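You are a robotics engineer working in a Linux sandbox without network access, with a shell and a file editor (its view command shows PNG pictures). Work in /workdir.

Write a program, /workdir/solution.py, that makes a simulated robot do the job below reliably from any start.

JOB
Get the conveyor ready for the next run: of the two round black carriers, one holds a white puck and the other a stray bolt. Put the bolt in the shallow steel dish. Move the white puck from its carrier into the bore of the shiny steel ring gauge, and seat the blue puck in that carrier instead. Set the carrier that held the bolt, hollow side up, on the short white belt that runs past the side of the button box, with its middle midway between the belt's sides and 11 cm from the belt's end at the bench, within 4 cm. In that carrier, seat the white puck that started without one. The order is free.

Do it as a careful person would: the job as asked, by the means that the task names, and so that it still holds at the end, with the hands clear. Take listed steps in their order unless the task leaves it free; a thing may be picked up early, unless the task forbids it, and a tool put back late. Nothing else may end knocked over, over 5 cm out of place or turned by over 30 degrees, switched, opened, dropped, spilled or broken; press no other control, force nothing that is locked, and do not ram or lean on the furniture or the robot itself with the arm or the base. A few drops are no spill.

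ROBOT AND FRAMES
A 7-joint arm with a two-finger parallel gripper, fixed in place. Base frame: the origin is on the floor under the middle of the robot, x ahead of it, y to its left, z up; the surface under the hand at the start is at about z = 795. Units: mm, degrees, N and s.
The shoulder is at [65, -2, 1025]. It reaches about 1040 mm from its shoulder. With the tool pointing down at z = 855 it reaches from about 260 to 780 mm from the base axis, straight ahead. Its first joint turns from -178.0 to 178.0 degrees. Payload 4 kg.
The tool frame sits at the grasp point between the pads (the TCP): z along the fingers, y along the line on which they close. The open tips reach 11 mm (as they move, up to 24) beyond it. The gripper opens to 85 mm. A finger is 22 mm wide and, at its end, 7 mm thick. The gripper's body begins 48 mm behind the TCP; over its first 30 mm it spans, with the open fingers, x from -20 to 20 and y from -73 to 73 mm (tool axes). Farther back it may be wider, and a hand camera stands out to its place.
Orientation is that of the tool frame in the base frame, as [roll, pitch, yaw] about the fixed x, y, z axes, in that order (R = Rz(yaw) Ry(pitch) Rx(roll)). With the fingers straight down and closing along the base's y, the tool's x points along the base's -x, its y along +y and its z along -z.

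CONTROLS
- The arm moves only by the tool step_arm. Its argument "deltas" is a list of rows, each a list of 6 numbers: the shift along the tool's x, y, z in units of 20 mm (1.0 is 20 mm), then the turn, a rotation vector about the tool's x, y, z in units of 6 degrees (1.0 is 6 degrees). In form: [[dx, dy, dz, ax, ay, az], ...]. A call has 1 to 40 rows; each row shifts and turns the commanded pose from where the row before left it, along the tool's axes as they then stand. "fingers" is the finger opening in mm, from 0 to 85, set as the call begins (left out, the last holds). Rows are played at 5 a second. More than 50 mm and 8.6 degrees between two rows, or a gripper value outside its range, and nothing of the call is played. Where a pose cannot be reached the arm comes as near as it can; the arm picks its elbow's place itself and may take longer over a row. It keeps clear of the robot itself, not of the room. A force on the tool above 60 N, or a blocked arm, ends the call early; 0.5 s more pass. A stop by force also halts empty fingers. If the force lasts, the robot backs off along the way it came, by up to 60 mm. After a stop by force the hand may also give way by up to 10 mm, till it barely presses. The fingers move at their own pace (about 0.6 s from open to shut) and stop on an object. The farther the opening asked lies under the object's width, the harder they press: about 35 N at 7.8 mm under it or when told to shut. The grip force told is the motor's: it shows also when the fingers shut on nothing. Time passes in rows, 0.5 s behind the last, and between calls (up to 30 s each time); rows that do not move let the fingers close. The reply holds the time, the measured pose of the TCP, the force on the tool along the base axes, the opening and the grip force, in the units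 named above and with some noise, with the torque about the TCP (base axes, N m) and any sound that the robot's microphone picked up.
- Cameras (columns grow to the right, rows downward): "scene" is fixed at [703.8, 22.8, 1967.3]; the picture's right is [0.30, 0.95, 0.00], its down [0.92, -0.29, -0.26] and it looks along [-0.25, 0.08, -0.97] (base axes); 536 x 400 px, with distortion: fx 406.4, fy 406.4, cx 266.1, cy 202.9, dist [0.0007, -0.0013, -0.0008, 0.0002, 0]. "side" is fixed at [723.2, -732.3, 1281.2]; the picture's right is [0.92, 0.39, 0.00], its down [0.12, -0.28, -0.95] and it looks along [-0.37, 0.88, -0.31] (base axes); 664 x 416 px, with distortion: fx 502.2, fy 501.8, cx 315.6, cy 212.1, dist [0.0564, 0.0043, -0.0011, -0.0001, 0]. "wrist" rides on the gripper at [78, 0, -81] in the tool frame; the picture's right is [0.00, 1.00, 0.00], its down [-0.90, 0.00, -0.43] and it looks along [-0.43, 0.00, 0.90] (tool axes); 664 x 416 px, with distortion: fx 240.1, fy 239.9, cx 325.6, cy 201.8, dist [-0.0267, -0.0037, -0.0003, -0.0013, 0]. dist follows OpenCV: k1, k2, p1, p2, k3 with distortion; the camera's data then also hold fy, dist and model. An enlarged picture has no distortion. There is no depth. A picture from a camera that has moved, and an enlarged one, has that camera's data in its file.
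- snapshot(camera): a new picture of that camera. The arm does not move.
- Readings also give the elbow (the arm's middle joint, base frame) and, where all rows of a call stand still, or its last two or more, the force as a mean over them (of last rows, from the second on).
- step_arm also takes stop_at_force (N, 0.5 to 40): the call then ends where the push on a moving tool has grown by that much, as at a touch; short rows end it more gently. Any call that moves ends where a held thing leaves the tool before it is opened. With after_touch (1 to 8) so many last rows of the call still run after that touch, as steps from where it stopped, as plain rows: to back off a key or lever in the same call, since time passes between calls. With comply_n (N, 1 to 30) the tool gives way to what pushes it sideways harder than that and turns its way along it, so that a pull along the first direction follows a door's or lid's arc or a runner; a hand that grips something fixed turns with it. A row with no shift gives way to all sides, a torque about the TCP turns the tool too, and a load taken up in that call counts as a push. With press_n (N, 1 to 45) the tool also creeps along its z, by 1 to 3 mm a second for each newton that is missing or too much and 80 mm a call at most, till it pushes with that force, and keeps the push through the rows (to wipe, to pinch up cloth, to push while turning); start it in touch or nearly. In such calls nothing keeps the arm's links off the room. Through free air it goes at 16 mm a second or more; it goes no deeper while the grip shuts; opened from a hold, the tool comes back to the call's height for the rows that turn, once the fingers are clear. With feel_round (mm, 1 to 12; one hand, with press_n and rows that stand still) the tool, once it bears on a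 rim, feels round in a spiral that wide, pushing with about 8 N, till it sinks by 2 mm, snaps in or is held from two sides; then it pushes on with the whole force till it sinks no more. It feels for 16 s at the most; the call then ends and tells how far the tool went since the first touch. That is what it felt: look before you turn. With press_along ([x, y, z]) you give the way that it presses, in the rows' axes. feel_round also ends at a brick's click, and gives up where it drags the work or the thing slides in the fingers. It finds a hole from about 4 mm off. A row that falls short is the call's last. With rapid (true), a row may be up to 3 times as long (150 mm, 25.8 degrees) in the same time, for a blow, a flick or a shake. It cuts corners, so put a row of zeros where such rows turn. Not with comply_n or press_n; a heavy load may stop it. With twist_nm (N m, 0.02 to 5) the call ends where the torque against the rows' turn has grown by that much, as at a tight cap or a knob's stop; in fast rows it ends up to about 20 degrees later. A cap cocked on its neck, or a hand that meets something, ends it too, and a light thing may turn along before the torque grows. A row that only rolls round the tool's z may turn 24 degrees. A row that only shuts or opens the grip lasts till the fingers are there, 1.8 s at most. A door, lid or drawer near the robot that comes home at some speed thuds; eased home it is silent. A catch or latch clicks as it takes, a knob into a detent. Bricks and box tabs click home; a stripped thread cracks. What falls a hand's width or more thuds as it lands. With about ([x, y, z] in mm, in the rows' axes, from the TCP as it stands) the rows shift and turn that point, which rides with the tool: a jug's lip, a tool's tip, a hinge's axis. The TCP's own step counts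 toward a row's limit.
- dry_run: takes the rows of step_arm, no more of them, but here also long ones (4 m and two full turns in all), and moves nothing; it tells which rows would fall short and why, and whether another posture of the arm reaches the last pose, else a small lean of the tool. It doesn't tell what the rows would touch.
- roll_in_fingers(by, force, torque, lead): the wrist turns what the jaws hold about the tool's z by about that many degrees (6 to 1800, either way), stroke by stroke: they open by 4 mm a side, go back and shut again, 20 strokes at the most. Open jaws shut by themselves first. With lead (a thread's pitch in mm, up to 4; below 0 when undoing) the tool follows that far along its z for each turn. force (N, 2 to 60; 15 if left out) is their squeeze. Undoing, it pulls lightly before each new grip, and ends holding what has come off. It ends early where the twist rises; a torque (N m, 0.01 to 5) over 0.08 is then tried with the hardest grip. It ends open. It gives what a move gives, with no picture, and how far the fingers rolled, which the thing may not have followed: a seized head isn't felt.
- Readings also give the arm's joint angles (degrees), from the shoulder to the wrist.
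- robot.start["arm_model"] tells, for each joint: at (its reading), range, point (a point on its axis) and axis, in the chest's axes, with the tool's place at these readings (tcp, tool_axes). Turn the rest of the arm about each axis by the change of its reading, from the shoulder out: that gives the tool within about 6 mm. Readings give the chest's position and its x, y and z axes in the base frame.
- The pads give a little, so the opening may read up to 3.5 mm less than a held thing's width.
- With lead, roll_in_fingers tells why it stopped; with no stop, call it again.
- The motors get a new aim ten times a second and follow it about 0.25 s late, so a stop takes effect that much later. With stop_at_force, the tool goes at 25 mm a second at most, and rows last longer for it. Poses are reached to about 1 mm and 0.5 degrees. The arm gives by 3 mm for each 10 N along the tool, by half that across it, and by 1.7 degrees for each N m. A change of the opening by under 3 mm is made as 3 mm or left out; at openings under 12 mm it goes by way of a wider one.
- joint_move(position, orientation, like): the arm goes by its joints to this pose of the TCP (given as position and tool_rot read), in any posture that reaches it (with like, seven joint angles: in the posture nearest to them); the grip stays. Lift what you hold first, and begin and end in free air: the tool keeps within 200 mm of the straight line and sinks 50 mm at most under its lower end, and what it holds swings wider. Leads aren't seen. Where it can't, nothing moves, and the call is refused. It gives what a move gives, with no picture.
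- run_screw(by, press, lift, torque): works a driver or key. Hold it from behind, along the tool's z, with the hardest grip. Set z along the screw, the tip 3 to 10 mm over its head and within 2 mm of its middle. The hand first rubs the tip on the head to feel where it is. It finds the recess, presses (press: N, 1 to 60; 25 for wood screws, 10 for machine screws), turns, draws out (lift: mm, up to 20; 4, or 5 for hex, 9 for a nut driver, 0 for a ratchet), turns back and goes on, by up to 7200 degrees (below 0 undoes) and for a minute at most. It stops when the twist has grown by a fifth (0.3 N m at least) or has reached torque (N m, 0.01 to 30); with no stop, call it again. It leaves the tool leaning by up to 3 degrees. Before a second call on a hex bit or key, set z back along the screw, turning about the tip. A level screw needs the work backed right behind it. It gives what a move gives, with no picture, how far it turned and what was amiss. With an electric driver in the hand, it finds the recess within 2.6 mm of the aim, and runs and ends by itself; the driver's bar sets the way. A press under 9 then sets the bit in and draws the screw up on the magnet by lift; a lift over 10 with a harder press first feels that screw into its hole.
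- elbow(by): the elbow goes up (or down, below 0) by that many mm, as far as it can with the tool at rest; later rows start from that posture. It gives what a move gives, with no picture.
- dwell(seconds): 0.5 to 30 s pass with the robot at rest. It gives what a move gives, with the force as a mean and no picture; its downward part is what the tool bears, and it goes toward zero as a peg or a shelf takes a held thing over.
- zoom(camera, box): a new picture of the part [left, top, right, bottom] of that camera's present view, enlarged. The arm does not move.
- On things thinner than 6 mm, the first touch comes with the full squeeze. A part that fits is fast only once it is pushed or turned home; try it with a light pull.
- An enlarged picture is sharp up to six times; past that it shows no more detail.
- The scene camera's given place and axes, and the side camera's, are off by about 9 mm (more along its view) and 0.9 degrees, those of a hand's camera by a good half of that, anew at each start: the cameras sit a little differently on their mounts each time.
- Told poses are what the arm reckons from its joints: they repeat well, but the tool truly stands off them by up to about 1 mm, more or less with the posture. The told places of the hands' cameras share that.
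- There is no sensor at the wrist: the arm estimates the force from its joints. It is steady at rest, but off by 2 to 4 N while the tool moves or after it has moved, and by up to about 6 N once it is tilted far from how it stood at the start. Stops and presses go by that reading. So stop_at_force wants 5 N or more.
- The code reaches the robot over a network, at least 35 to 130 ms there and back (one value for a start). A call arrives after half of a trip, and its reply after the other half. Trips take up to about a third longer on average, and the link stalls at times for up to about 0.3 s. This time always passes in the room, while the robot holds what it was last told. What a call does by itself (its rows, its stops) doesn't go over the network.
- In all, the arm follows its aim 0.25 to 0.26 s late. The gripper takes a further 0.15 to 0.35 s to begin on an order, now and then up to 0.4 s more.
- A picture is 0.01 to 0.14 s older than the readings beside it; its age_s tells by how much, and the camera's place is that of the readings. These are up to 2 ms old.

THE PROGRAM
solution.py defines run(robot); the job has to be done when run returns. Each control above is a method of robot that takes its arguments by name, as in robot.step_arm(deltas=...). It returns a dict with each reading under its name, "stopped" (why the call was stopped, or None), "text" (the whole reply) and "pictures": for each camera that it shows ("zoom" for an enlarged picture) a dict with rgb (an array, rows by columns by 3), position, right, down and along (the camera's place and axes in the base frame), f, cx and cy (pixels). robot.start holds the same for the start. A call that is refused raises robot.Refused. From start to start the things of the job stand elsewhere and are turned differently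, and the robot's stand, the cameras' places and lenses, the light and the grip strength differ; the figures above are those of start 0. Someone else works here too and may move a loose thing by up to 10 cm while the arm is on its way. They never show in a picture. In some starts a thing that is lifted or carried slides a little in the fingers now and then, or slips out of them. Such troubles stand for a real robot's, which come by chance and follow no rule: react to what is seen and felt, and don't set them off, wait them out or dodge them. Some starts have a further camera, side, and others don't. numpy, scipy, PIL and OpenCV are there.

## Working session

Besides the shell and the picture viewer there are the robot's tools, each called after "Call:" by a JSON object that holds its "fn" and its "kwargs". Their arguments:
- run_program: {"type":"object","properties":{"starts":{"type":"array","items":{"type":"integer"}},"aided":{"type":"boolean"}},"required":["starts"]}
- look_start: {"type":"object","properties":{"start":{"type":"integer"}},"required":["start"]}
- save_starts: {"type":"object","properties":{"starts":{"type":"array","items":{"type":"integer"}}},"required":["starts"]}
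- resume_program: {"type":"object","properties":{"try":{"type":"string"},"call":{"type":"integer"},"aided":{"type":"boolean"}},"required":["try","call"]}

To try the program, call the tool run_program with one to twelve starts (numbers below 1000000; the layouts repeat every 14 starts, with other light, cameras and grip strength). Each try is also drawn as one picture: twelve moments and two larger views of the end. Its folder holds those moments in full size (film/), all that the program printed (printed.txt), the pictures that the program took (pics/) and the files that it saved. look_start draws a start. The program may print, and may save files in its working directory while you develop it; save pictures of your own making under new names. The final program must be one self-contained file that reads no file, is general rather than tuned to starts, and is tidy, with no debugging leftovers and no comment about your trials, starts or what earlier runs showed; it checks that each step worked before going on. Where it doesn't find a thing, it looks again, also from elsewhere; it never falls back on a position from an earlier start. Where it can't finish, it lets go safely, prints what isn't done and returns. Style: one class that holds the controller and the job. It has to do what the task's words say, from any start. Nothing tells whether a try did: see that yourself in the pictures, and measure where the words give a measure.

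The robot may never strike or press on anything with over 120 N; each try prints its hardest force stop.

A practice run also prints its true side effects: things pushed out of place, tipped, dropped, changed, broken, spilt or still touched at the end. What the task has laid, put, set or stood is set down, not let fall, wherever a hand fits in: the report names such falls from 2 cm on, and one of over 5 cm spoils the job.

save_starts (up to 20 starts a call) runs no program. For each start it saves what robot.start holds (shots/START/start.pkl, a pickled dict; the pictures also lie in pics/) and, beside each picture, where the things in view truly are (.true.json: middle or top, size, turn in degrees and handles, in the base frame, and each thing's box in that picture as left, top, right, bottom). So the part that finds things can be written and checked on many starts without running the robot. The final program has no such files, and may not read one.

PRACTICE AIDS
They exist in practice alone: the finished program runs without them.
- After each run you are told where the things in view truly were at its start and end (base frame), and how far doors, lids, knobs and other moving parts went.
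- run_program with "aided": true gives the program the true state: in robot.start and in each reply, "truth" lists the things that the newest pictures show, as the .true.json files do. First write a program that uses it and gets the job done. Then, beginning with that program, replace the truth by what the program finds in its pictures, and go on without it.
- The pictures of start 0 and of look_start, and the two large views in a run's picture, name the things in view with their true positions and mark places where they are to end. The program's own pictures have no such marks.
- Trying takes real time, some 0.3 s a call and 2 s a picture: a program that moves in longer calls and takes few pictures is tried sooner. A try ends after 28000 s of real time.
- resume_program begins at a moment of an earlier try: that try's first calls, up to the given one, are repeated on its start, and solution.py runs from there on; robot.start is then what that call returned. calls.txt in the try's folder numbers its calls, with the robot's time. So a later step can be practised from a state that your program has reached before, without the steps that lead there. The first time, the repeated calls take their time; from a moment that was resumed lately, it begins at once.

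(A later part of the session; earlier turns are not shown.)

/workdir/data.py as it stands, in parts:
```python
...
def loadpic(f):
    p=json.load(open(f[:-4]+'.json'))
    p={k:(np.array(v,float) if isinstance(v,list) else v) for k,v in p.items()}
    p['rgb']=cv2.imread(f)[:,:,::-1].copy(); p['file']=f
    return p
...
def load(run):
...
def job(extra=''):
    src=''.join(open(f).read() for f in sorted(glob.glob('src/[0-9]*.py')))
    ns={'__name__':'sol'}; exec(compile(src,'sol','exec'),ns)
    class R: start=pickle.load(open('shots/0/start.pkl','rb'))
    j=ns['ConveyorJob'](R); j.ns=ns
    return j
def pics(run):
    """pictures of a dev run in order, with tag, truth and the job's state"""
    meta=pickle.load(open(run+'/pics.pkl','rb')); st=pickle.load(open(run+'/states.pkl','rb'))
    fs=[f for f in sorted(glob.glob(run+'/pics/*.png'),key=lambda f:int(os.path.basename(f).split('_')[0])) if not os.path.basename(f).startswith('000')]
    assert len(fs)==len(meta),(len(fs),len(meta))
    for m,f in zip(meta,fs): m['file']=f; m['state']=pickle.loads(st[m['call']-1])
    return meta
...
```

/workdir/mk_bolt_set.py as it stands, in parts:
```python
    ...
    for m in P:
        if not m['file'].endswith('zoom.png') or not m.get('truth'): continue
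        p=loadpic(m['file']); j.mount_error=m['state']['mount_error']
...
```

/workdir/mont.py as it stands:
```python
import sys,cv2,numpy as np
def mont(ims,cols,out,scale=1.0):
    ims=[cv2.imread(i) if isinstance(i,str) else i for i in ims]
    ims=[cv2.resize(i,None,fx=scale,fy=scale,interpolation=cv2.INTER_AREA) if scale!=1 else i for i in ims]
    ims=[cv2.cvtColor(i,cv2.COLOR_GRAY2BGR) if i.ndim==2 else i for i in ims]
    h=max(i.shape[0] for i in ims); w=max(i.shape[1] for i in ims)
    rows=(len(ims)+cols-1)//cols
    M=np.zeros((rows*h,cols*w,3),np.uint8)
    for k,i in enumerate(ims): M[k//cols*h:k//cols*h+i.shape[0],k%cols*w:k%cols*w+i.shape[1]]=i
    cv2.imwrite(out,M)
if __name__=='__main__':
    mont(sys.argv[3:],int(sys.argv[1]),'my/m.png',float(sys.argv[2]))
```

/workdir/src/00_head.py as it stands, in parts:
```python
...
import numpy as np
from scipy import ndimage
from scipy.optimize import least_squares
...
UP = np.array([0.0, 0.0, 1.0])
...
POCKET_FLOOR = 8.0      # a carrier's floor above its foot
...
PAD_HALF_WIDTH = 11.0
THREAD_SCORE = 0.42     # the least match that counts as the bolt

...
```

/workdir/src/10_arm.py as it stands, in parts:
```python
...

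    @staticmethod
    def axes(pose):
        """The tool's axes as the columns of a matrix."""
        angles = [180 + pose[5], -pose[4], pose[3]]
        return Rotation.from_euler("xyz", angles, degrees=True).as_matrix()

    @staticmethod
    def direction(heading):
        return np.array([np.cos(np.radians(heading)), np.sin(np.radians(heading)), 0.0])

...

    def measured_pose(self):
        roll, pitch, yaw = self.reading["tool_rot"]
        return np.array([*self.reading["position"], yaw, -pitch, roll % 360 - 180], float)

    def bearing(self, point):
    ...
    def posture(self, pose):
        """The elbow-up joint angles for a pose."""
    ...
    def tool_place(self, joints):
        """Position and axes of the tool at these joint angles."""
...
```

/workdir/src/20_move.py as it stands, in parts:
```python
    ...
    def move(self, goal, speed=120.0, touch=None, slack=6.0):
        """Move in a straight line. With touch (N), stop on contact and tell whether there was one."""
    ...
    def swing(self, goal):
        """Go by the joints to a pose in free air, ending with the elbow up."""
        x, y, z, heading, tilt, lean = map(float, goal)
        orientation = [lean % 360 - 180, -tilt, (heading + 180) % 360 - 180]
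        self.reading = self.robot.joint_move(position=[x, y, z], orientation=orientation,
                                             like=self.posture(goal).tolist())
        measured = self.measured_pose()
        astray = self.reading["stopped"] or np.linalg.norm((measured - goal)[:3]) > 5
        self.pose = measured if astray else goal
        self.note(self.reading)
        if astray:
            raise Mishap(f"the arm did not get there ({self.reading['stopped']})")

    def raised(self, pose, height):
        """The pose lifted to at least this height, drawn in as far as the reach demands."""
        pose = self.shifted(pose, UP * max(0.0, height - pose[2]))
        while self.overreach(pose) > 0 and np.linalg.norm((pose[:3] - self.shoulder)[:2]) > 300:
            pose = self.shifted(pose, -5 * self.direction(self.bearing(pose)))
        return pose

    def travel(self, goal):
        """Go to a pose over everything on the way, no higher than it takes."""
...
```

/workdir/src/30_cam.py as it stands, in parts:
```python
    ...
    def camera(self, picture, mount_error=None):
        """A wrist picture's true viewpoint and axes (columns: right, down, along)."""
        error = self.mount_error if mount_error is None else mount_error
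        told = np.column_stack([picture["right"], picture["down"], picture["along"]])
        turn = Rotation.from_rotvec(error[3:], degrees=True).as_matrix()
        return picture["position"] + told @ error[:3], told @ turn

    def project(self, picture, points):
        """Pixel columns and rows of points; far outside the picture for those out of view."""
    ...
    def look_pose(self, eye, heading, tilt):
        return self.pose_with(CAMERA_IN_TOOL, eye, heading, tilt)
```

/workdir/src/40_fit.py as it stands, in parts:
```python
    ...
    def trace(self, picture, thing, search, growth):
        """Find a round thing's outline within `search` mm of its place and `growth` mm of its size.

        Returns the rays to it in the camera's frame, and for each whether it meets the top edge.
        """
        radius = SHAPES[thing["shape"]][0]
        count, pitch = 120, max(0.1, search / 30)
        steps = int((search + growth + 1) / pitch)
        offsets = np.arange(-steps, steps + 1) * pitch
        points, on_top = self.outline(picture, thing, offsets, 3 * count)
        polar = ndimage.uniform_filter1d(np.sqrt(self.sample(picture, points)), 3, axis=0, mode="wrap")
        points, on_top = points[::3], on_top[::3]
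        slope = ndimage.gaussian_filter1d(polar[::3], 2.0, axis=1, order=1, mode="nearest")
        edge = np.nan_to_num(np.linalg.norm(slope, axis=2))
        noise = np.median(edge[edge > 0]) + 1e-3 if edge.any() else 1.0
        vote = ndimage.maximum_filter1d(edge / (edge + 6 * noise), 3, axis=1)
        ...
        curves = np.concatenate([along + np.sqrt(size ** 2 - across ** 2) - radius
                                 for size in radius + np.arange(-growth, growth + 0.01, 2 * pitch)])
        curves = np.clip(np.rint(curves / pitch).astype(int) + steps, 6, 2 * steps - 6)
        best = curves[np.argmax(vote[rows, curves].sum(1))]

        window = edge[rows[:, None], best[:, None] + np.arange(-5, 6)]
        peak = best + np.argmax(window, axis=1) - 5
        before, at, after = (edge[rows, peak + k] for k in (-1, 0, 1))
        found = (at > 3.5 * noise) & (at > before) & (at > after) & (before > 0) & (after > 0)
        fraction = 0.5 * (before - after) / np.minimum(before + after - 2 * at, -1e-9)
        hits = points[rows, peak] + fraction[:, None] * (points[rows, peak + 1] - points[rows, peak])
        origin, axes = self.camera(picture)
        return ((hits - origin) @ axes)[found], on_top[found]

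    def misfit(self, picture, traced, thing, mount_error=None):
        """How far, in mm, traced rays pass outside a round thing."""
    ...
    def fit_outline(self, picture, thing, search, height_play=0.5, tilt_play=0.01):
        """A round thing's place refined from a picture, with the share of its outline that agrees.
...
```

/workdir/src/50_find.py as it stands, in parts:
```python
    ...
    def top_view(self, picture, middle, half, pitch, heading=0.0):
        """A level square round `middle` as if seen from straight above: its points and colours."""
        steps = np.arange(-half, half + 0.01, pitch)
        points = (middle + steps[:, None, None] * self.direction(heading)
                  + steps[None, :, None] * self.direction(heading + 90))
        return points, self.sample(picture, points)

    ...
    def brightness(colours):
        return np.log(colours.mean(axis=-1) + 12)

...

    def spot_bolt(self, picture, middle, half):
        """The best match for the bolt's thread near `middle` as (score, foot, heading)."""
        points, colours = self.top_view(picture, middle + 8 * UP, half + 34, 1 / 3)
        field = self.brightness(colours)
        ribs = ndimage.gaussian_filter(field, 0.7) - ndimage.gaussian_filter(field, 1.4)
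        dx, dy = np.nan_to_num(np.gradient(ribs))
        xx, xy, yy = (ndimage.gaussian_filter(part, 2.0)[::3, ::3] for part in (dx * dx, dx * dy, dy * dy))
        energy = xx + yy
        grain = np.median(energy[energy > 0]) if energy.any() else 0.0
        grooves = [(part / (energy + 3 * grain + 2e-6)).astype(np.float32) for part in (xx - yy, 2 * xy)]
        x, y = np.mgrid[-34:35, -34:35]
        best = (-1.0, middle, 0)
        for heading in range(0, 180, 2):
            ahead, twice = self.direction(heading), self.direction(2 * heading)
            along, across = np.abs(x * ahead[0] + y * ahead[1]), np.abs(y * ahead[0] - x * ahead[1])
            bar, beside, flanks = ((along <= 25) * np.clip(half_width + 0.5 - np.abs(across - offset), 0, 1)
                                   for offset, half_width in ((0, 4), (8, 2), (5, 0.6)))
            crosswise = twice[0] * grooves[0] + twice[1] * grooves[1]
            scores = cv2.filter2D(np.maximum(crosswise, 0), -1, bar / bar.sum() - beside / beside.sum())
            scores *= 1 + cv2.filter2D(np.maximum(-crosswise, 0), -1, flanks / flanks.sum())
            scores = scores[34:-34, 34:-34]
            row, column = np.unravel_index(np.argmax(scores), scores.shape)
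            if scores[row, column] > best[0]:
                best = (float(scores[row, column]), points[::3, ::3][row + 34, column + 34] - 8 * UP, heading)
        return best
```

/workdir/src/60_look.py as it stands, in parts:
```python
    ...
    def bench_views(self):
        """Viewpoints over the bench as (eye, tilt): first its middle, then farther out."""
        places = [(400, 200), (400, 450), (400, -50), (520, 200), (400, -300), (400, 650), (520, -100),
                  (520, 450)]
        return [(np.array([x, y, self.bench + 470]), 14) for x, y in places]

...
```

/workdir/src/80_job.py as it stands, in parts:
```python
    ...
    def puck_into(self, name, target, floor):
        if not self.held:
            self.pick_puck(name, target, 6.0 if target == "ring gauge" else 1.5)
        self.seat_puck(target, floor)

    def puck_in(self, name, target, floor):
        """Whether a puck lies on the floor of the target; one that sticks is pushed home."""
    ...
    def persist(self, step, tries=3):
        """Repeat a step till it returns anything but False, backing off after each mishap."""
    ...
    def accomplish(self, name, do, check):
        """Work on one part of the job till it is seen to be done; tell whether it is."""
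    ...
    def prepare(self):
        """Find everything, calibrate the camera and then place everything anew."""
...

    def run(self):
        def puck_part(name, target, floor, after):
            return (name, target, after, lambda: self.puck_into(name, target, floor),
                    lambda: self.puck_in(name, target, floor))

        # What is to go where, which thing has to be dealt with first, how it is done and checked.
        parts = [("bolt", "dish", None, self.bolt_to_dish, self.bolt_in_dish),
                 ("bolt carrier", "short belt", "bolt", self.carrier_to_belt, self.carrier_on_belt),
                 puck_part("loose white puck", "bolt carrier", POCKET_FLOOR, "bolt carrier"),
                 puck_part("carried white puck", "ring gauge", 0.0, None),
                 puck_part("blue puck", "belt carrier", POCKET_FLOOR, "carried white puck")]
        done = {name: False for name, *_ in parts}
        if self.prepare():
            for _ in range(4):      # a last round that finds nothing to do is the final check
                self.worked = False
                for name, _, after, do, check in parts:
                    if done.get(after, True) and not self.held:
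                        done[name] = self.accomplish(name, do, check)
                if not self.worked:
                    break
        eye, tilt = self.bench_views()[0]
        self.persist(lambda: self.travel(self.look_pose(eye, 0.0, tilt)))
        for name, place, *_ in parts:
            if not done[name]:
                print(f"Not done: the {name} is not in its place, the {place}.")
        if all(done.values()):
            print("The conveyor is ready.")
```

View /workdir/runs/013_start0/film.png

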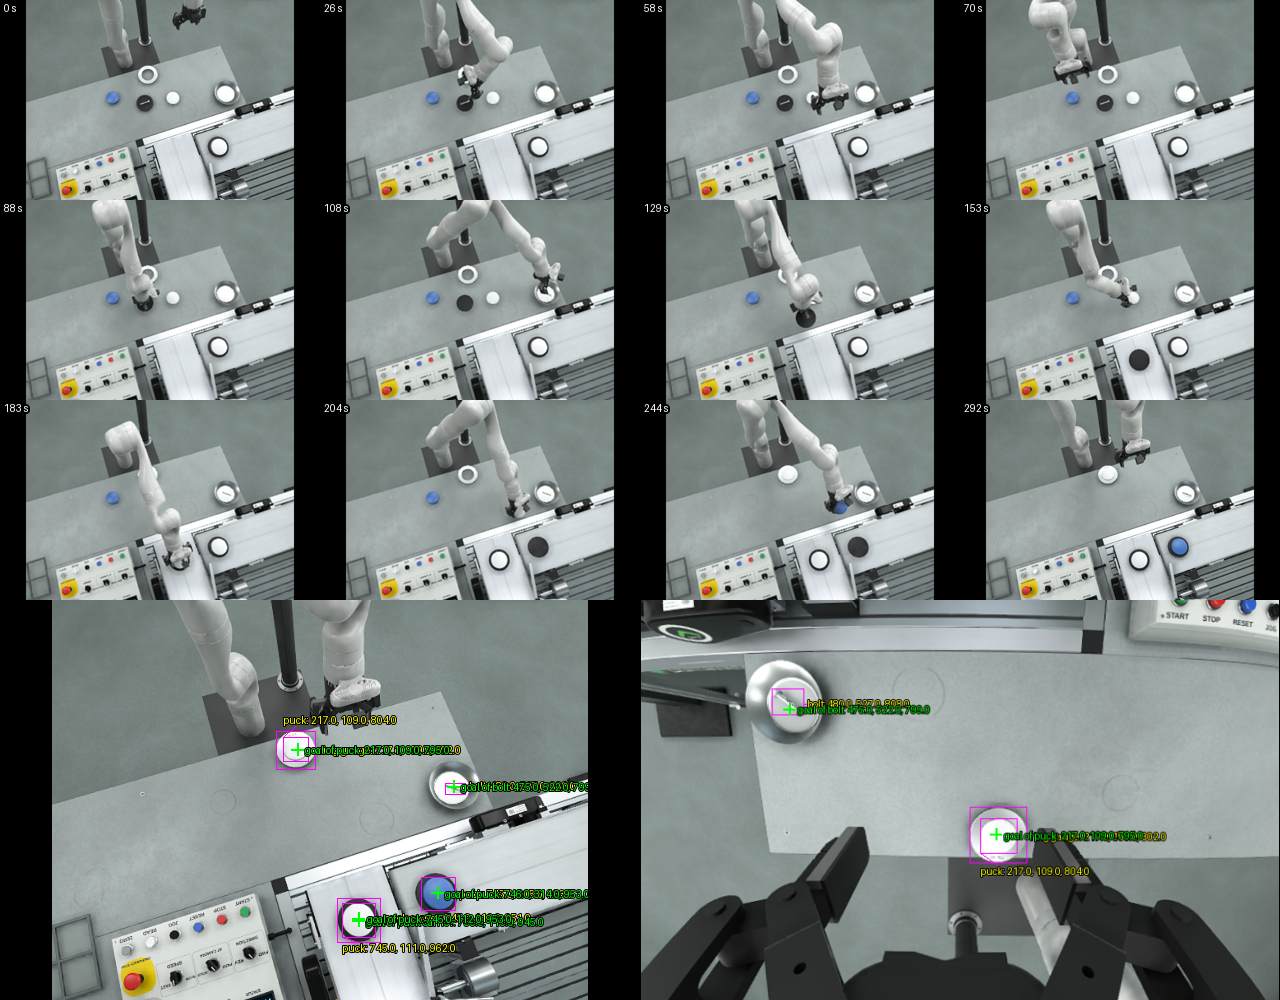

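```bash
cd /workdir && python3 - <<'E'
import re
def sub(f,a,b):
    s=open(f).read(); assert s.count(a)==1,(f,a,s.count(a)); open(f,'w').write(s.replace(a,b))
s=open('src/50_find.py').read()
i=s.index('    def spot_bolt(')
s=s[:i]+'''    def spot_bolt(self, picture, middle, half):
        """The best match for the bolt's thread near `middle` as (score, foot, heading)."""
        points, colours = self.top_view(picture, middle + 8 * UP, half + 34, 1 / 3)
        field = self.brightness(colours)
        ribs = field - ndimage.gaussian_filter(field, 2.0)
        seen = ~np.isnan(ribs[::3, ::3])
        spectrum = fft.fft2(np.nan_to_num(ribs))
        waves = np.stack(np.meshgrid(*[fft.fftfreq(len(ribs), 1 / 3)] * 2, [0.0], indexing="ij"), -1)[:, :, 0]
        offsets = np.moveaxis(np.mgrid[-34:35, -34:35, 0:1], 0, -1)[:, :, 0]

        def ripple(heading, period):
            along, across = waves @ self.direction(heading) - 1 / period, waves @ self.direction(heading + 90)
            gain = np.exp(-2 * np.pi ** 2 * ((3.0 * along) ** 2 + (1.3 * across) ** 2))
            return np.abs(fft.ifft2(spectrum * gain.astype(np.float32))[::3, ::3]) ** 2

        best = (-1.0, middle, 0)
        for sector in range(0, 180 * seen.any(), 9):
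            power = ripple(sector, THREAD_PITCH)
            clutter = ndimage.gaussian_filter(ripple(sector, 1.42 * THREAD_PITCH), 1.5)
            thread = power / (power + clutter + (3 * np.sqrt(np.median(power[seen])) + 0.002) ** 2)
            for heading in (sector - 3, sector, sector + 3):
                along, across = (np.abs(offsets @ self.direction(heading + turn)) for turn in (0, 90))
                bar, beside = ((along <= 24) * np.clip(half_width + 0.5 - np.abs(across - offset), 0, 1)
                               for offset, half_width in ((0, 4), (9, 2)))
                scores = cv2.filter2D(thread, -1, bar / bar.sum() - beside / beside.sum())[34:-34, 34:-34]
                spot = np.unravel_index(np.argmax(scores), scores.shape)
                if scores[spot] > best[0]:
                    best = (float(scores[spot]), points[102::3, 102::3][spot] - 8 * UP, heading)
        return best

'''
open('src/50_find.py','w').write(s)
sub('src/00_head.py','from scipy import ndimage','from scipy import fft, ndimage')
sub('src/00_head.py','THREAD_SCORE = 0.42     # the least match that counts as the bolt','THREAD_PITCH = 1.5\nTHREAD_SCORE = 0.38     # the least match that counts as the bolt')
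sub('src/20_move.py','''        self.reading = self.robot.joint_move(position=[x, y, z], orientation=orientation,
                                             like=self.posture(goal).tolist())
''','''        try:
            self.reading = self.robot.joint_move(position=[x, y, z], orientation=orientation,
                                                 like=self.posture(goal).tolist())
        except self.robot.Refused:
            return self.swing_in_rows(goal)
''')
sub('src/20_move.py','''    def raised(self''','''    def swing_in_rows(self, goal):
        """Follow the joints' direct way to a pose in straight pieces."""
        for joints in np.linspace(self.posture(self.pose), self.posture(goal), 4)[1:-1]:
            position, axes = self.tool_place(joints)
            self.move(self.pose_from(position, Rotation.from_matrix(axes).as_euler("xyz", degrees=True)))
        self.move(goal)

    def raised(self''')
sub('src/10_arm.py','''    def measured_pose(self):
        roll, pitch, yaw = self.reading["tool_rot"]
        return np.array([*self.reading["position"], yaw, -pitch, roll % 360 - 180], float)
''','''    @staticmethod
    def pose_from(position, orientation):
        roll, pitch, yaw = orientation
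        return np.array([*position, yaw, -pitch, roll % 360 - 180], float)

    def measured_pose(self):
        return self.pose_from(self.reading["position"], self.reading["tool_rot"])
''')
s=open('src/80_job.py').read()
i=s.index('    def run(self):')
s=s[:i]+'''    def vacated(self, carrier, name):
        """Whether a thing has been taken out of the carrier that held it."""
        thing = self.things[name]
        apart = np.linalg.norm((thing["at"] - self.things[carrier]["at"])[:2])
        return thing.get("handled") and (thing.get("lost") or apart > 60)

    def run(self):
        def puck_part(name, target, floor, ready):
            return (name, target, ready, lambda: self.puck_into(name, target, floor),
                    lambda: self.puck_in(name, target, floor))

        # What is to go where, when that can begin, and how it is done and checked.
        parts = [("bolt", "dish", lambda: True, self.bolt_to_dish, self.bolt_in_dish),
                 ("bolt carrier", "short belt", lambda: self.vacated("bolt carrier", "bolt"),
                  self.carrier_to_belt, self.carrier_on_belt),
                 puck_part("loose white puck", "bolt carrier", POCKET_FLOOR, lambda: done["bolt carrier"]),
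                 puck_part("carried white puck", "ring gauge", 0.0, lambda: True),
                 puck_part("blue puck", "belt carrier", POCKET_FLOOR,
                           lambda: self.vacated("belt carrier", "carried white puck"))]
        done = {name: False for name, *_ in parts}
        if self.prepare():
            for _ in range(3):      # a round that finds nothing to do is the final check
                self.worked = False
                for name, _, ready, do, check in parts:
                    done[name] = not self.held and ready() and self.accomplish(name, do, check)
                if not self.worked:
                    break
        eye, tilt = self.bench_views()[0]
        self.persist(lambda: self.travel(self.look_pose(eye, 0.0, tilt)))
        for name, place, *_ in parts:
            if not done[name]:
                print(f"Not done: the {name} is not in its place, the {place}.")
        if all(done.values()):
            print("The conveyor is ready.")


'''
open('src/80_job.py','w').write(s)
E
sh build.sh; cat > t_bolt7.py <<'E'
from data import *
import time
j=job(); UP=np.array([0,0,1.]); S=pickle.load(open('my/boltset.pkl','rb')); R=[]; t=time.time()
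for s in S:
    if not s['inview'] or not s['err'].any(): continue
    p=loadpic(s['file']); j.mount_error=s['err']
    sc,at,h=j.spot_bolt(p,s['c']+[4,-6,-8],35); d=at-s['c']; ax=j.direction(s['yaw'])
    R.append((sc,d@ax,d[1]*ax[0]-d[0]*ax[1],(h-s['yaw']+90)%180-90))
R=np.array(R); print((time.time()-t)/len(R),np.percentile(np.abs(R),[0,5,50,90,100],axis=0))
print(j.spot_bolt(p,np.array([5000,0,800.]),35))
E
python3 t_bolt7.py
```

```text
1360 solution.py
0.3673941959034313 [[4.42224860e-01 1.06575287e-12 9.09494702e-13 0.00000000e+00]
 [6.07487869e-01 1.00000000e+00 9.09705953e-13 0.00000000e+00]
 [8.30991805e-01 4.68930179e+00 1.00000000e+00 3.00000000e+00]
 [8.99454814e-01 7.94449803e+00 3.65550514e+00 4.00000000e+00]
 [9.44447219e-01 1.40000000e+01 9.00000000e+00 1.00000000e+01]]
(-1.0, array([5000.,    0.,  800.]), 0)
```

Call:
{"fn": "run_program", "kwargs": {"starts": [1,6,10,13,15,16], "aided": true}}

```text
start 1: the program ran to its end; ended at 393 s after 251 calls; force stops 0; side effects: none; picture: runs/014_start1/film.png
truly, at the start (base frame, mm): bolt middle [385.0, 90.0, 812.0], turned -90.0 degrees; scrap dish top [492.0, 530.0, 799.0], turned 92.0 degrees; puck middle [746.0, 364.0, 963.0], turned -90.0 degrees; ring gauge bore top [315.0, 290.0, 795.0], turned 140.0 degrees; puck middle [278.0, -57.0, 804.0], turned 14.0 degrees; carrier top [746.0, 364.0, 953.0], turned -90.0 degrees; puck carrier middle [385.0, 90.0, 801.0], turned -90.0 degrees; cross belt start top [750.0, 160.0, 945.0], turned -90.0 degrees; puck middle [467.0, 369.0, 804.0], turned 111.0 degrees; carrier top [385.0, 90.0, 803.0], turned -90.0 degrees; ring gauge middle [315.0, 290.0, 802.0], turned 140.0 degrees
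truly, at the end (base frame, mm): bolt middle [493.0, 534.0, 808.0], turned -102.0 degrees; scrap dish top [492.0, 530.0, 799.0], turned 92.0 degrees; puck middle [315.0, 290.0, 804.0], turned -83.0 degrees; ring gauge bore top [315.0, 290.0, 795.0], turned 140.0 degrees; puck middle [746.0, 364.0, 963.0], turned 163.0 degrees; carrier top [746.0, 364.0, 953.0], turned -90.0 degrees; puck carrier middle [739.0, 165.0, 951.0], turned 84.0 degrees; cross belt start top [750.0, 160.0, 945.0], turned -90.0 degrees; puck middle [738.0, 164.0, 962.0], turned 51.0 degrees; carrier top [739.0, 165.0, 953.0], turned 84.0 degrees; ring gauge middle [315.0, 290.0, 802.0], turned 140.0 degrees
truly, parts that move: start button slides from 0 (shut) to 4 (open) mm: -0 at the start, -0 to -0 on the way, -0 at the end; stop button slides from 0 (shut) to 4 (open) mm: -0 at the start, -0 to -0 on the way, -0 at the end; direction switch turns from -30 (shut) to 30 (open) degrees: -30 at the start, -30 to -30 on the way, -30 at the end; reset button slides from 0 (shut) to 4 (open) mm: -0 at the start, -0 to -0 on the way, -0 at the end; jog button slides from 0 (shut) to 4 (open) mm: -0 at the start, -0 to -0 on the way, -0 at the end; camera hold switch turns from -30 (shut) to 30 (open) degrees: -30 at the start, -30 to -30 on the way, -30 at the end
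Trouble: the bolt carrier slipped out of the fingers.
Trouble: the bolt carrier slipped out of the fingers.
Trouble: the carried white puck slipped out of the fingers.
Trouble: the carried white puck lay aslant and has to be taken anew.
The conveyor is ready.

start 6: the program ran to its end; ended at 270 s after 179 calls; force stops 0; side effects: none; picture: runs/014_start6/film.png
truly, at the start (base frame, mm): bolt middle [545.0, 135.0, 812.0], turned -90.0 degrees; scrap dish top [536.0, 515.0, 799.0], turned -127.0 degrees; puck middle [796.0, 364.0, 963.0], turned -90.0 degrees; ring gauge bore top [336.0, 387.0, 795.0], turned -64.0 degrees; puck middle [398.0, -90.0, 804.0], turned -81.0 degrees; carrier top [796.0, 364.0, 953.0], turned -90.0 degrees; puck carrier middle [545.0, 135.0, 801.0], turned -90.0 degrees; cross belt start top [800.0, 160.0, 945.0], turned -90.0 degrees; puck middle [560.0, 242.0, 804.0], turned -161.0 degrees; carrier top [545.0, 135.0, 803.0], turned -90.0 degrees; ring gauge middle [336.0, 387.0, 802.0], turned -64.0 degrees
truly, at the end (base frame, mm): bolt middle [537.0, 519.0, 808.0], turned -121.0 degrees; scrap dish top [536.0, 515.0, 799.0], turned -127.0 degrees; puck middle [336.0, 387.0, 804.0], turned -19.0 degrees; ring gauge bore top [336.0, 387.0, 795.0], turned -64.0 degrees; puck middle [795.0, 364.0, 963.0], turned -91.0 degrees; carrier top [796.0, 364.0, 953.0], turned -90.0 degrees; puck carrier middle [791.0, 163.0, 951.0], turned -18.0 degrees; cross belt start top [800.0, 160.0, 945.0], turned -90.0 degrees; puck middle [790.0, 163.0, 962.0], turned 160.0 degrees; carrier top [791.0, 163.0, 953.0], turned -18.0 degrees; ring gauge middle [336.0, 387.0, 802.0], turned -64.0 degrees
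truly, parts that move: start button slides from 0 (shut) to 4 (open) mm: -0 at the start, -0 to -0 on the way, -0 at the end; stop button slides from 0 (shut) to 4 (open) mm: -0 at the start, -0 to -0 on the way, -0 at the end; direction switch turns from -30 (shut) to 30 (open) degrees: -30 at the start, -30 to -30 on the way, -30 at the end; reset button slides from 0 (shut) to 4 (open) mm: -0 at the start, -0 to -0 on the way, -0 at the end; camera hold switch turns from -30 (shut) to 30 (open) degrees: -30 at the start, -30 to -30 on the way, -30 at the end; jog button slides from 0 (shut) to 4 (open) mm: -0 at the start, -0 to -0 on the way, -0 at the end; read button slides from 0 (shut) to 4 (open) mm: -0 at the start, -0 to -0 on the way, -0 at the end
The conveyor is ready.

start 10: the program ran to its end; ended at 278 s after 187 calls; force stops 0; side effects: none; picture: runs/014_start10/film.png
truly, at the start (base frame, mm): bolt middle [450.0, 90.0, 812.0], turned -90.0 degrees; scrap dish top [349.0, 568.0, 799.0], turned 95.0 degrees; puck middle [746.0, 364.0, 963.0], turned -90.0 degrees; ring gauge bore top [393.0, 387.0, 795.0], turned 95.0 degrees; puck middle [320.0, -148.0, 804.0], turned 31.0 degrees; carrier top [746.0, 364.0, 953.0], turned -90.0 degrees; puck carrier middle [450.0, 90.0, 801.0], turned -90.0 degrees; cross belt start top [750.0, 160.0, 945.0], turned -90.0 degrees; puck middle [529.0, 417.0, 804.0], turned -119.0 degrees; carrier top [450.0, 90.0, 803.0], turned -90.0 degrees; ring gauge middle [393.0, 387.0, 802.0], turned 95.0 degrees
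truly, at the end (base frame, mm): bolt middle [351.0, 575.0, 808.0], turned -111.0 degrees; scrap dish top [349.0, 568.0, 799.0], turned 95.0 degrees; puck middle [389.0, 387.0, 804.0], turned -29.0 degrees; ring gauge bore top [389.0, 386.0, 795.0], turned 94.0 degrees; puck middle [747.0, 364.0, 963.0], turned 11.0 degrees; carrier top [746.0, 364.0, 953.0], turned -90.0 degrees; puck carrier middle [743.0, 164.0, 951.0], turned -7.0 degrees; cross belt start top [750.0, 160.0, 945.0], turned -90.0 degrees; puck middle [744.0, 163.0, 962.0], turned -169.0 degrees; carrier top [743.0, 164.0, 953.0], turned -7.0 degrees; ring gauge middle [389.0, 386.0, 802.0], turned 94.0 degrees
truly, parts that move: start button slides from 0 (shut) to 4 (open) mm: -0 at the start, -0 to -0 on the way, -0 at the end; stop button slides from 0 (shut) to 4 (open) mm: -0 at the start, -0 to -0 on the way, -0 at the end; direction switch turns from -30 (shut) to 30 (open) degrees: -30 at the start, -30 to -30 on the way, -30 at the end; reset button slides from 0 (shut) to 4 (open) mm: -0 at the start, -0 to -0 on the way, -0 at the end; jog button slides from 0 (shut) to 4 (open) mm: -0 at the start, -0 to -0 on the way, -0 at the end; camera hold switch turns from -30 (shut) to 30 (open) degrees: -30 at the start, -30 to -30 on the way, -30 at the end; read button slides from 0 (shut) to 4 (open) mm: -0 at the start, -0 to -0 on the way, -0 at the end; zero button slides from 0 (shut) to 4 (open) mm: -0 at the start, -0 to -0 on the way, -0 at the end
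The conveyor is ready.

start 13: the program ran to its end; ended at 603 s after 335 calls; force stops 0; side effects: none; picture: runs/014_start13/film.png
truly, at the start (base frame, mm): bolt middle [404.0, 140.0, 812.0], turned -90.0 degrees; scrap dish top [354.0, 639.0, 799.0], turned -139.0 degrees; puck middle [746.0, 414.0, 963.0], turned -90.0 degrees; ring gauge bore top [276.0, 308.0, 795.0], turned -87.0 degrees; puck middle [270.0, -101.0, 804.0], turned 12.0 degrees; carrier top [746.0, 414.0, 953.0], turned -90.0 degrees; puck carrier middle [404.0, 140.0, 801.0], turned -90.0 degrees; cross belt start top [750.0, 210.0, 945.0], turned -90.0 degrees; puck middle [496.0, 338.0, 804.0], turned -56.0 degrees; carrier top [404.0, 140.0, 803.0], turned -90.0 degrees; start button middle [639.0, -55.0, 874.0], slid to -0.0 (shut 0.0, open 4.0); stop button middle [639.0, -117.0, 874.0], slid to -0.0 (shut 0.0, open 4.0); reset button middle [639.0, -179.0, 874.0], slid to -0.0 (shut 0.0, open 4.0); direction switch middle [740.0, -70.0, 881.0], turned to -30.0 degrees (shut -30.0, open 30.0); jog button middle [639.0, -241.0, 874.0], slid to -0.0 (shut 0.0, open 4.0); camera hold switch middle [740.0, -165.0, 881.0], turned to -30.0 degrees (shut -30.0, open 30.0)
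truly, at the end (base frame, mm): bolt middle [351.0, 634.0, 808.0], turned 59.0 degrees; scrap dish top [354.0, 639.0, 799.0], turned -139.0 degrees; puck middle [276.0, 308.0, 804.0], turned -119.0 degrees; ring gauge bore top [276.0, 308.0, 795.0], turned -87.0 degrees; puck middle [745.0, 414.0, 963.0], turned -29.0 degrees; carrier top [746.0, 414.0, 953.0], turned -90.0 degrees; puck carrier middle [739.0, 214.0, 951.0], turned -4.0 degrees; cross belt start top [750.0, 210.0, 945.0], turned -90.0 degrees; puck middle [737.0, 214.0, 962.0], turned -116.0 degrees; carrier top [739.0, 214.0, 953.0], turned -4.0 degrees; ring gauge middle [276.0, 308.0, 802.0], turned -87.0 degrees
truly, parts that move: start button slides from 0 (shut) to 4 (open) mm: -0 at the start, -0 to -0 on the way, -0 at the end; stop button slides from 0 (shut) to 4 (open) mm: -0 at the start, -0 to -0 on the way, -0 at the end; reset button slides from 0 (shut) to 4 (open) mm: -0 at the start, -0 to -0 on the way, -0 at the end; direction switch turns from -30 (shut) to 30 (open) degrees: -30 at the start, -30 to -30 on the way, -30 at the end; jog button slides from 0 (shut) to 4 (open) mm: -0 at the start, -0 to -0 on the way, -0 at the end; camera hold switch turns from -30 (shut) to 30 (open) degrees: -30 at the start, -30 to -30 on the way, -30 at the end; read button slides from 0 (shut) to 4 (open) mm: -0 at the start, -0 to -0 on the way, -0 at the end
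Trouble: the blue puck is not between the fingers.
Trouble: the blue puck is not between the fingers.
Trouble: the blue puck is not between the fingers.
Trouble: the blue puck is not between the fingers.
Trouble: the blue puck is not between the fingers.
Trouble: the blue puck is not between the fingers.
Trouble: the blue puck is not between the fingers.
Trouble: the blue puck is not between the fingers.
Trouble: the blue puck is not between the fingers.
Trouble: the blue puck is not between the fingers.
Trouble: the blue puck is not between the fingers.
Trouble: the blue puck is not between the fingers.
Trouble: the blue puck is not between the fingers.
Trouble: the blue puck is not between the fingers.
The conveyor is ready.

start 15: the program ran to its end; ended at 330 s after 213 calls; force stops 0; side effects: none; picture: runs/014_start15/film.png
truly, at the start (base frame, mm): bolt middle [385.0, 90.0, 812.0], turned -90.0 degrees; scrap dish top [492.0, 530.0, 799.0], turned 92.0 degrees; puck middle [746.0, 364.0, 963.0], turned -90.0 degrees; ring gauge bore top [315.0, 290.0, 795.0], turned 140.0 degrees; puck middle [278.0, -57.0, 804.0], turned 14.0 degrees; carrier top [746.0, 364.0, 953.0], turned -90.0 degrees; puck carrier middle [385.0, 90.0, 801.0], turned -90.0 degrees; cross belt start top [750.0, 160.0, 945.0], turned -90.0 degrees; puck middle [467.0, 369.0, 804.0], turned 111.0 degrees; carrier top [385.0, 90.0, 803.0], turned -90.0 degrees; ring gauge middle [315.0, 290.0, 802.0], turned 140.0 degrees
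truly, at the end (base frame, mm): bolt middle [493.0, 535.0, 808.0], turned -101.0 degrees; scrap dish top [492.0, 530.0, 799.0], turned 92.0 degrees; puck middle [315.0, 290.0, 804.0], turned -34.0 degrees; ring gauge bore top [315.0, 290.0, 795.0], turned 140.0 degrees; puck middle [746.0, 364.0, 963.0], turned -12.0 degrees; carrier top [746.0, 364.0, 953.0], turned -90.0 degrees; puck carrier middle [740.0, 164.0, 951.0], turned -36.0 degrees; cross belt start top [750.0, 160.0, 945.0], turned -90.0 degrees; puck middle [740.0, 163.0, 962.0], turned 49.0 degrees; carrier top [740.0, 164.0, 953.0], turned -36.0 degrees; ring gauge middle [315.0, 290.0, 802.0], turned 140.0 degrees
truly, parts that move: start button slides from 0 (shut) to 4 (open) mm: -0 at the start, -0 to -0 on the way, -0 at the end; stop button slides from 0 (shut) to 4 (open) mm: -0 at the start, -0 to -0 on the way, -0 at the end; direction switch turns from -30 (shut) to 30 (open) degrees: -30 at the start, -30 to -30 on the way, -30 at the end; reset button slides from 0 (shut) to 4 (open) mm: -0 at the start, -0 to -0 on the way, -0 at the end; jog button slides from 0 (shut) to 4 (open) mm: -0 at the start, -0 to -0 on the way, -0 at the end; camera hold switch turns from -30 (shut) to 30 (open) degrees: -30 at the start, -30 to -30 on the way, -30 at the end
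Trouble: the carried white puck slipped out of the fingers.
Trouble: the blue puck slipped out of the fingers.
The conveyor is ready.

start 16: the program ran to its end; ended at 344 s after 203 calls; force stops 0; side effects: none; picture: runs/014_start16/film.png
truly, at the start (base frame, mm): bolt middle [440.0, 90.0, 812.0], turned -90.0 degrees; scrap dish top [480.0, 531.0, 799.0], turned 68.0 degrees; puck middle [746.0, 364.0, 963.0], turned -90.0 degrees; ring gauge bore top [249.0, 226.0, 795.0], turned -118.0 degrees; puck middle [366.0, -88.0, 804.0], turned -87.0 degrees; carrier top [746.0, 364.0, 953.0], turned -90.0 degrees; puck carrier middle [440.0, 90.0, 801.0], turned -90.0 degrees; cross belt start top [750.0, 160.0, 945.0], turned -90.0 degrees; puck middle [425.0, 212.0, 804.0], turned 36.0 degrees; carrier top [440.0, 90.0, 803.0], turned -90.0 degrees; ring gauge middle [249.0, 226.0, 802.0], turned -118.0 degrees
truly, at the end (base frame, mm): bolt middle [483.0, 535.0, 808.0], turned -131.0 degrees; scrap dish top [480.0, 531.0, 799.0], turned 68.0 degrees; puck middle [249.0, 226.0, 804.0], turned 1.0 degrees; ring gauge bore top [249.0, 226.0, 795.0], turned -118.0 degrees; puck middle [745.0, 365.0, 963.0], turned -107.0 degrees; carrier top [746.0, 364.0, 953.0], turned -90.0 degrees; puck carrier middle [742.0, 166.0, 951.0], turned -175.0 degrees; cross belt start top [750.0, 160.0, 945.0], turned -90.0 degrees; puck middle [741.0, 165.0, 962.0], turned 23.0 degrees; carrier top [742.0, 166.0, 953.0], turned -175.0 degrees; ring gauge middle [249.0, 226.0, 802.0], turned -118.0 degrees
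truly, parts that move: start button slides from 0 (shut) to 4 (open) mm: -0 at the start, -0 to -0 on the way, -0 at the end; stop button slides from 0 (shut) to 4 (open) mm: -0 at the start, -0 to -0 on the way, -0 at the end; direction switch turns from -30 (shut) to 30 (open) degrees: -30 at the start, -30 to -30 on the way, -30 at the end; reset button slides from 0 (shut) to 4 (open) mm: -0 at the start, -0 to -0 on the way, -0 at the end; jog button slides from 0 (shut) to 4 (open) mm: -0 at the start, -0 to -0 on the way, -0 at the end; camera hold switch turns from -30 (shut) to 30 (open) degrees: -30 at the start, -30 to -30 on the way, -30 at the end; read button slides from 0 (shut) to 4 (open) mm: -0 at the start, -0 to -0 on the way, -0 at the end
Trouble: the bolt carrier slipped out of the fingers.
Trouble: the loose white puck slipped out of the fingers.
The conveyor is ready.
```

```bash
cd /workdir; grep -n -B7 "not between" runs/014_start13/dev.log | grep -E "fit_outline|zoom" | cut -c1-200 | head -12; echo; for r in runs/014_*; do echo $r $(grep -o "support=[0-9.]*}$" $r/dev.log | tr -d '}' | cut -d= -f2 | sort -n | head -8); tail -1 $r/dev.log | grep -o "cpu.*"; done
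```

```text
372-      fit_outline ({shape=puck at=[ 272. -102.  795.]}, 10.00, 3.00) -> {shape=puck at=[ 270.07 -101.91  793.41] up=[0. 0. 1.] support=0.86}
376-    #146 zoom -> pic[44]
378-    fit_outline ({shape=puck at=[ 270.07 -101.91  793.41] up=[0. 0. 1.] support=0.86}, 6, 1) -> {shape=puck at=[ 270.14 -102.1   793.82] up=[-0.  0.  1.] support=0.47}
399-    #155 zoom -> pic[47]
402-    fit_outline ({shape=puck at=[ 269.93 -101.86  793.2 ] up=[0. 0. 1.] support=0.91}, 6, 8.00) -> {shape=puck at=[ 269.89 -101.98  793.78] up=[-0.  0.  1.] support=0.45}
423-    #164 zoom -> pic[50]
426-    fit_outline ({shape=puck at=[ 269.91 -101.93  793.42] up=[0. 0. 1.] support=0.91}, 6, 8.00) -> {shape=puck at=[ 270.1  -102.    793.83] up=[-0.  0.  1.] support=0.44}
447-    #173 zoom -> pic[53]
450-    fit_outline ({shape=puck at=[ 270.02 -102.13  793.58] up=[0. 0. 1.] support=0.93}, 6, 8.00) -> {shape=puck at=[ 270.   -101.83  793.9 ] up=[-0.  0.  1.] support=0.40}
471-    #182 zoom -> pic[56]
474-    fit_outline ({shape=puck at=[ 269.96 -102.02  793.5 ] up=[0. 0. 1.] support=0.88}, 6, 8.00) -> {shape=puck at=[ 270.13 -101.98  793.98] up=[-0.  0.  1.] support=0.44}
495-    #191 zoom -> pic[59]

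runs/014_start1 0.00 0.20 0.54 0.54 0.57 0.57 0.58 0.58
cpu 12.294662867000001
runs/014_start10 0.68 0.70 0.71 0.71 0.71 0.75 0.75 0.75
cpu 11.073319384
runs/014_start13 0.40 0.41 0.42 0.42 0.42 0.42 0.44 0.44
cpu 16.561047973
runs/014_start15 0.00 0.00 0.55 0.57 0.61 0.63 0.65 0.65
cpu 11.388387876
runs/014_start16 0.00 0.62 0.62 0.68 0.68 0.68 0.68 0.69
cpu 11.173163347
runs/014_start6 0.57 0.57 0.60 0.63 0.66 0.66 0.68 0.78
cpu 10.861112941
```

```bash
cd /workdir && cat > showfit.py <<'E'
"""usage: showfit.py RUN name idx... : draws the traced outline of a thing"""
import sys; from data import *
P=pics('runs/'+sys.argv[1]); j=job(); ims=[]
for i in sys.argv[3:]:
    m=P[int(i)]; vars(j).update(m['state']); p=loadpic(m['file']); th=j.things[sys.argv[2]]
    s=j.fit_outline(p,th,6,1); rays,top=j.trace(p,s,0.6,0.4); o,ax=j.camera(p); u,v=j.project(p,o+rays@ax.T); mf=j.misfit(p,(rays,top),s)
    im=cv2.resize(p['rgb'][:,:,::-1],None,fx=1.4,fy=1.4)
    for a,b,e in zip(u,v,mf): cv2.circle(im,(int(a*1.4),int(b*1.4)),2,(0,255,0) if abs(e)<.4 else (0,0,255),-1)
    ims.append(im); print(s)
cv2.imwrite('my/m.png',np.hstack(ims))
E
python3 showfit.py 014_start13 "blue puck" 43 44
```

```text
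{'shape': 'puck', 'look': 'blue', 'at': array([ 270.07660776, -101.90661061,  793.44752389]), 'up': array([3.39148215e-07, 2.94876596e-08, 1.00000000e+00]), 'support': np.float64(0.85)}
{'shape': 'puck', 'look': 'blue', 'at': array([ 270.14015893, -102.10395818,  793.8199974 ]), 'up': array([-8.09162665e-07,  1.49601146e-07,  1.00000000e+00]), 'support': np.float64(0.475)}
```

View /workdir/my/m.png

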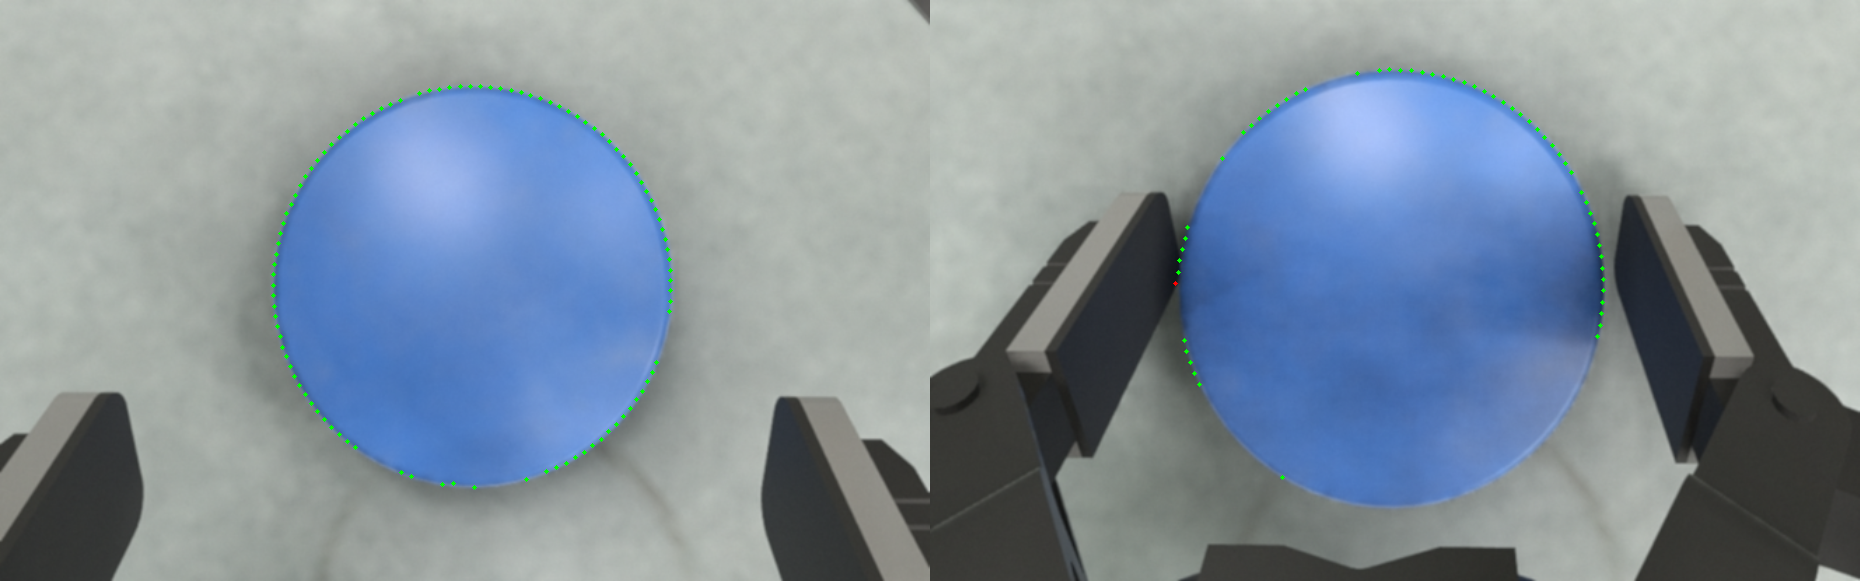

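```bash
cd /workdir && cat > t_trace.py <<'E'
import sys; from data import *
import data,glob
def mk(rep):
    src=''.join(open(f).read() for f in sorted(glob.glob('src/[0-9]*.py')))
    for a,b in rep: assert a in src; src=src.replace(a,b)
    ns={'__name__':'sol'}; exec(compile(src,'sol','exec'),ns)
    class R: start=pickle.load(open('shots/0/start.pkl','rb'))
    return ns['ConveyorJob'](R)
V=[mk([]),mk([('growth + 1) / pitch','growth + 4) / pitch')]),mk([('growth + 1) / pitch','growth + 4) / pitch'),('at > 3.5 * noise','at > 3 * noise')])]
rng=np.random.default_rng(0); POS=[]; NEG=[]
for run in sorted(glob.glob('runs/014_*'))+['runs/013_start0','runs/013_start20']:
    for k,m in enumerate(pics(run)):
        if not m['file'].endswith('zoom.png') or not m['state']['mount_error'].any() or k<16: continue
        p=loadpic(m['file'])
        for j in V: vars(j).update(m['state'])
        j=V[0]
        for n,th in j.things.items():
            if n=='bolt' or th.get('lost'): continue
            u,v=j.project(p,th['at']+[0,0,14.])
            if abs(u-332)<60 and abs(v-207)<60:
                F=[j.fit_outline(p,th,8,1) for j in V]
                POS.append((run[5:],k,n,[round(f['support'],2) for f in F],np.abs(F[1]['at']-F[0]['at']).max()))
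                a=rng.uniform(0,360); t2=dict(th,at=th['at']+rng.uniform(16,45)*j.direction(a))
                F=[j.fit_outline(p,t2,10,3) for j in V]
                NEG.append([f['support'] if np.linalg.norm((f['at']-th['at'])[:2])>3 else 0 for f in F])
for r in sorted(POS,key=lambda r:r[3][0])[:45:2]: print(r)
print('worst new'); 
for r in sorted(POS,key=lambda r:r[3][1])[:14]: print(r)
print(len(POS),np.percentile([r[3] for r in POS],[10,50],axis=0),np.percentile([r[4] for r in POS],[50,95,100]))
print(np.percentile(NEG,[50,90,99,100],axis=0))
E
python3 t_trace.py
```

```text
('014_start1', 20, 'dish', [0.0, 0.0, 0.0], np.float64(0.0))
('014_start1', 66, 'dish', [0.0, 0.0, 0.0], np.float64(0.0))
('014_start10', 20, 'dish', [0.0, 0.0, 0.0], np.float64(0.0))
('014_start10', 54, 'dish', [0.0, 0.0, 0.0], np.float64(0.0))
('014_start13', 20, 'dish', [0.0, 0.0, 0.0], np.float64(0.0))
('014_start13', 85, 'dish', [0.0, 0.0, 0.0], np.float64(0.0))
('014_start13', 107, 'ring gauge', [0.0, 0.0, 0.0], np.float64(0.0))
('014_start15', 44, 'ring gauge', [0.0, 0.0, 0.0], np.float64(0.0))
('014_start15', 64, 'ring gauge', [0.0, 0.0, 0.0], np.float64(0.0))
('014_start16', 57, 'dish', [0.0, 0.0, 0.0], np.float64(0.0))
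('014_start6', 20, 'dish', [0.0, 0.0, 0.0], np.float64(0.0))
('014_start6', 51, 'dish', [0.0, 0.0, 0.0], np.float64(0.0))
('013_start0', 20, 'dish', [0.0, 0.0, 0.0], np.float64(0.0))
('013_start20', 20, 'dish', [0.0, 0.0, 0.0], np.float64(0.0))
('013_start20', 51, 'dish', [0.0, 0.0, 0.0], np.float64(0.0))
('014_start13', 89, 'ring gauge', [np.float64(0.22), np.float64(0.22), np.float64(0.22)], np.float64(0.0))
('014_start16', 42, 'ring gauge', [np.float64(0.25), np.float64(0.25), np.float64(0.25)], np.float64(0.0))
('013_start0', 37, 'ring gauge', [np.float64(0.31), np.float64(0.31), np.float64(0.31)], np.float64(0.0))
('014_start13', 59, 'blue puck', [np.float64(0.41), np.float64(0.97), np.float64(0.97)], np.float64(0.0277549954628995))
('014_start13', 77, 'blue puck', [np.float64(0.41), np.float64(0.98), np.float64(0.98)], np.float64(0.06685066772126902))
('014_start13', 65, 'blue puck', [np.float64(0.42), np.float64(0.97), np.float64(0.97)], np.float64(0.04220156511460971))
('014_start13', 50, 'blue puck', [np.float64(0.43), np.float64(0.98), np.float64(0.98)], np.float64(0.05437244855988865))
('014_start13', 68, 'blue puck', [np.float64(0.44), np.float64(0.95), np.float64(0.95)], np.float64(0.021641967857448208))
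worst new
('014_start1', 20, 'dish', [0.0, 0.0, 0.0], np.float64(0.0))
('014_start1', 55, 'ring gauge', [0.0, 0.0, 0.0], np.float64(0.0))
('014_start1', 66, 'dish', [0.0, 0.0, 0.0], np.float64(0.0))
('014_start1', 70, 'ring gauge', [0.0, 0.0, 0.0], np.float64(0.0))
('014_start10', 20, 'dish', [0.0, 0.0, 0.0], np.float64(0.0))
('014_start10', 41, 'ring gauge', [0.0, 0.0, 0.0], np.float64(0.0))
('014_start10', 54, 'dish', [0.0, 0.0, 0.0], np.float64(0.0))
('014_start10', 58, 'ring gauge', [0.0, 0.0, 0.0], np.float64(0.0))
('014_start13', 20, 'dish', [0.0, 0.0, 0.0], np.float64(0.0))
('014_start13', 41, 'ring gauge', [0.0, 0.0, 0.0], np.float64(0.0))
('014_start13', 85, 'dish', [0.0, 0.0, 0.0], np.float64(0.0))
('014_start13', 103, 'dish', [0.0, 0.0, 0.0], np.float64(0.0))
('014_start13', 107, 'ring gauge', [0.0, 0.0, 0.0], np.float64(0.0))
('014_start15', 20, 'dish', [0.0, 0.0, 0.0], np.float64(0.0))
512 [[0.542 0.641 0.66 ]
 [0.98  1.    1.   ]] [0.         0.07181203 1.28748521]
[[0.         0.         0.        ]
 [0.18333333 0.19083333 0.20833333]
 [0.28058333 0.27408333 0.27408333]
 [0.70833333 0.76666667 0.75833333]]
```

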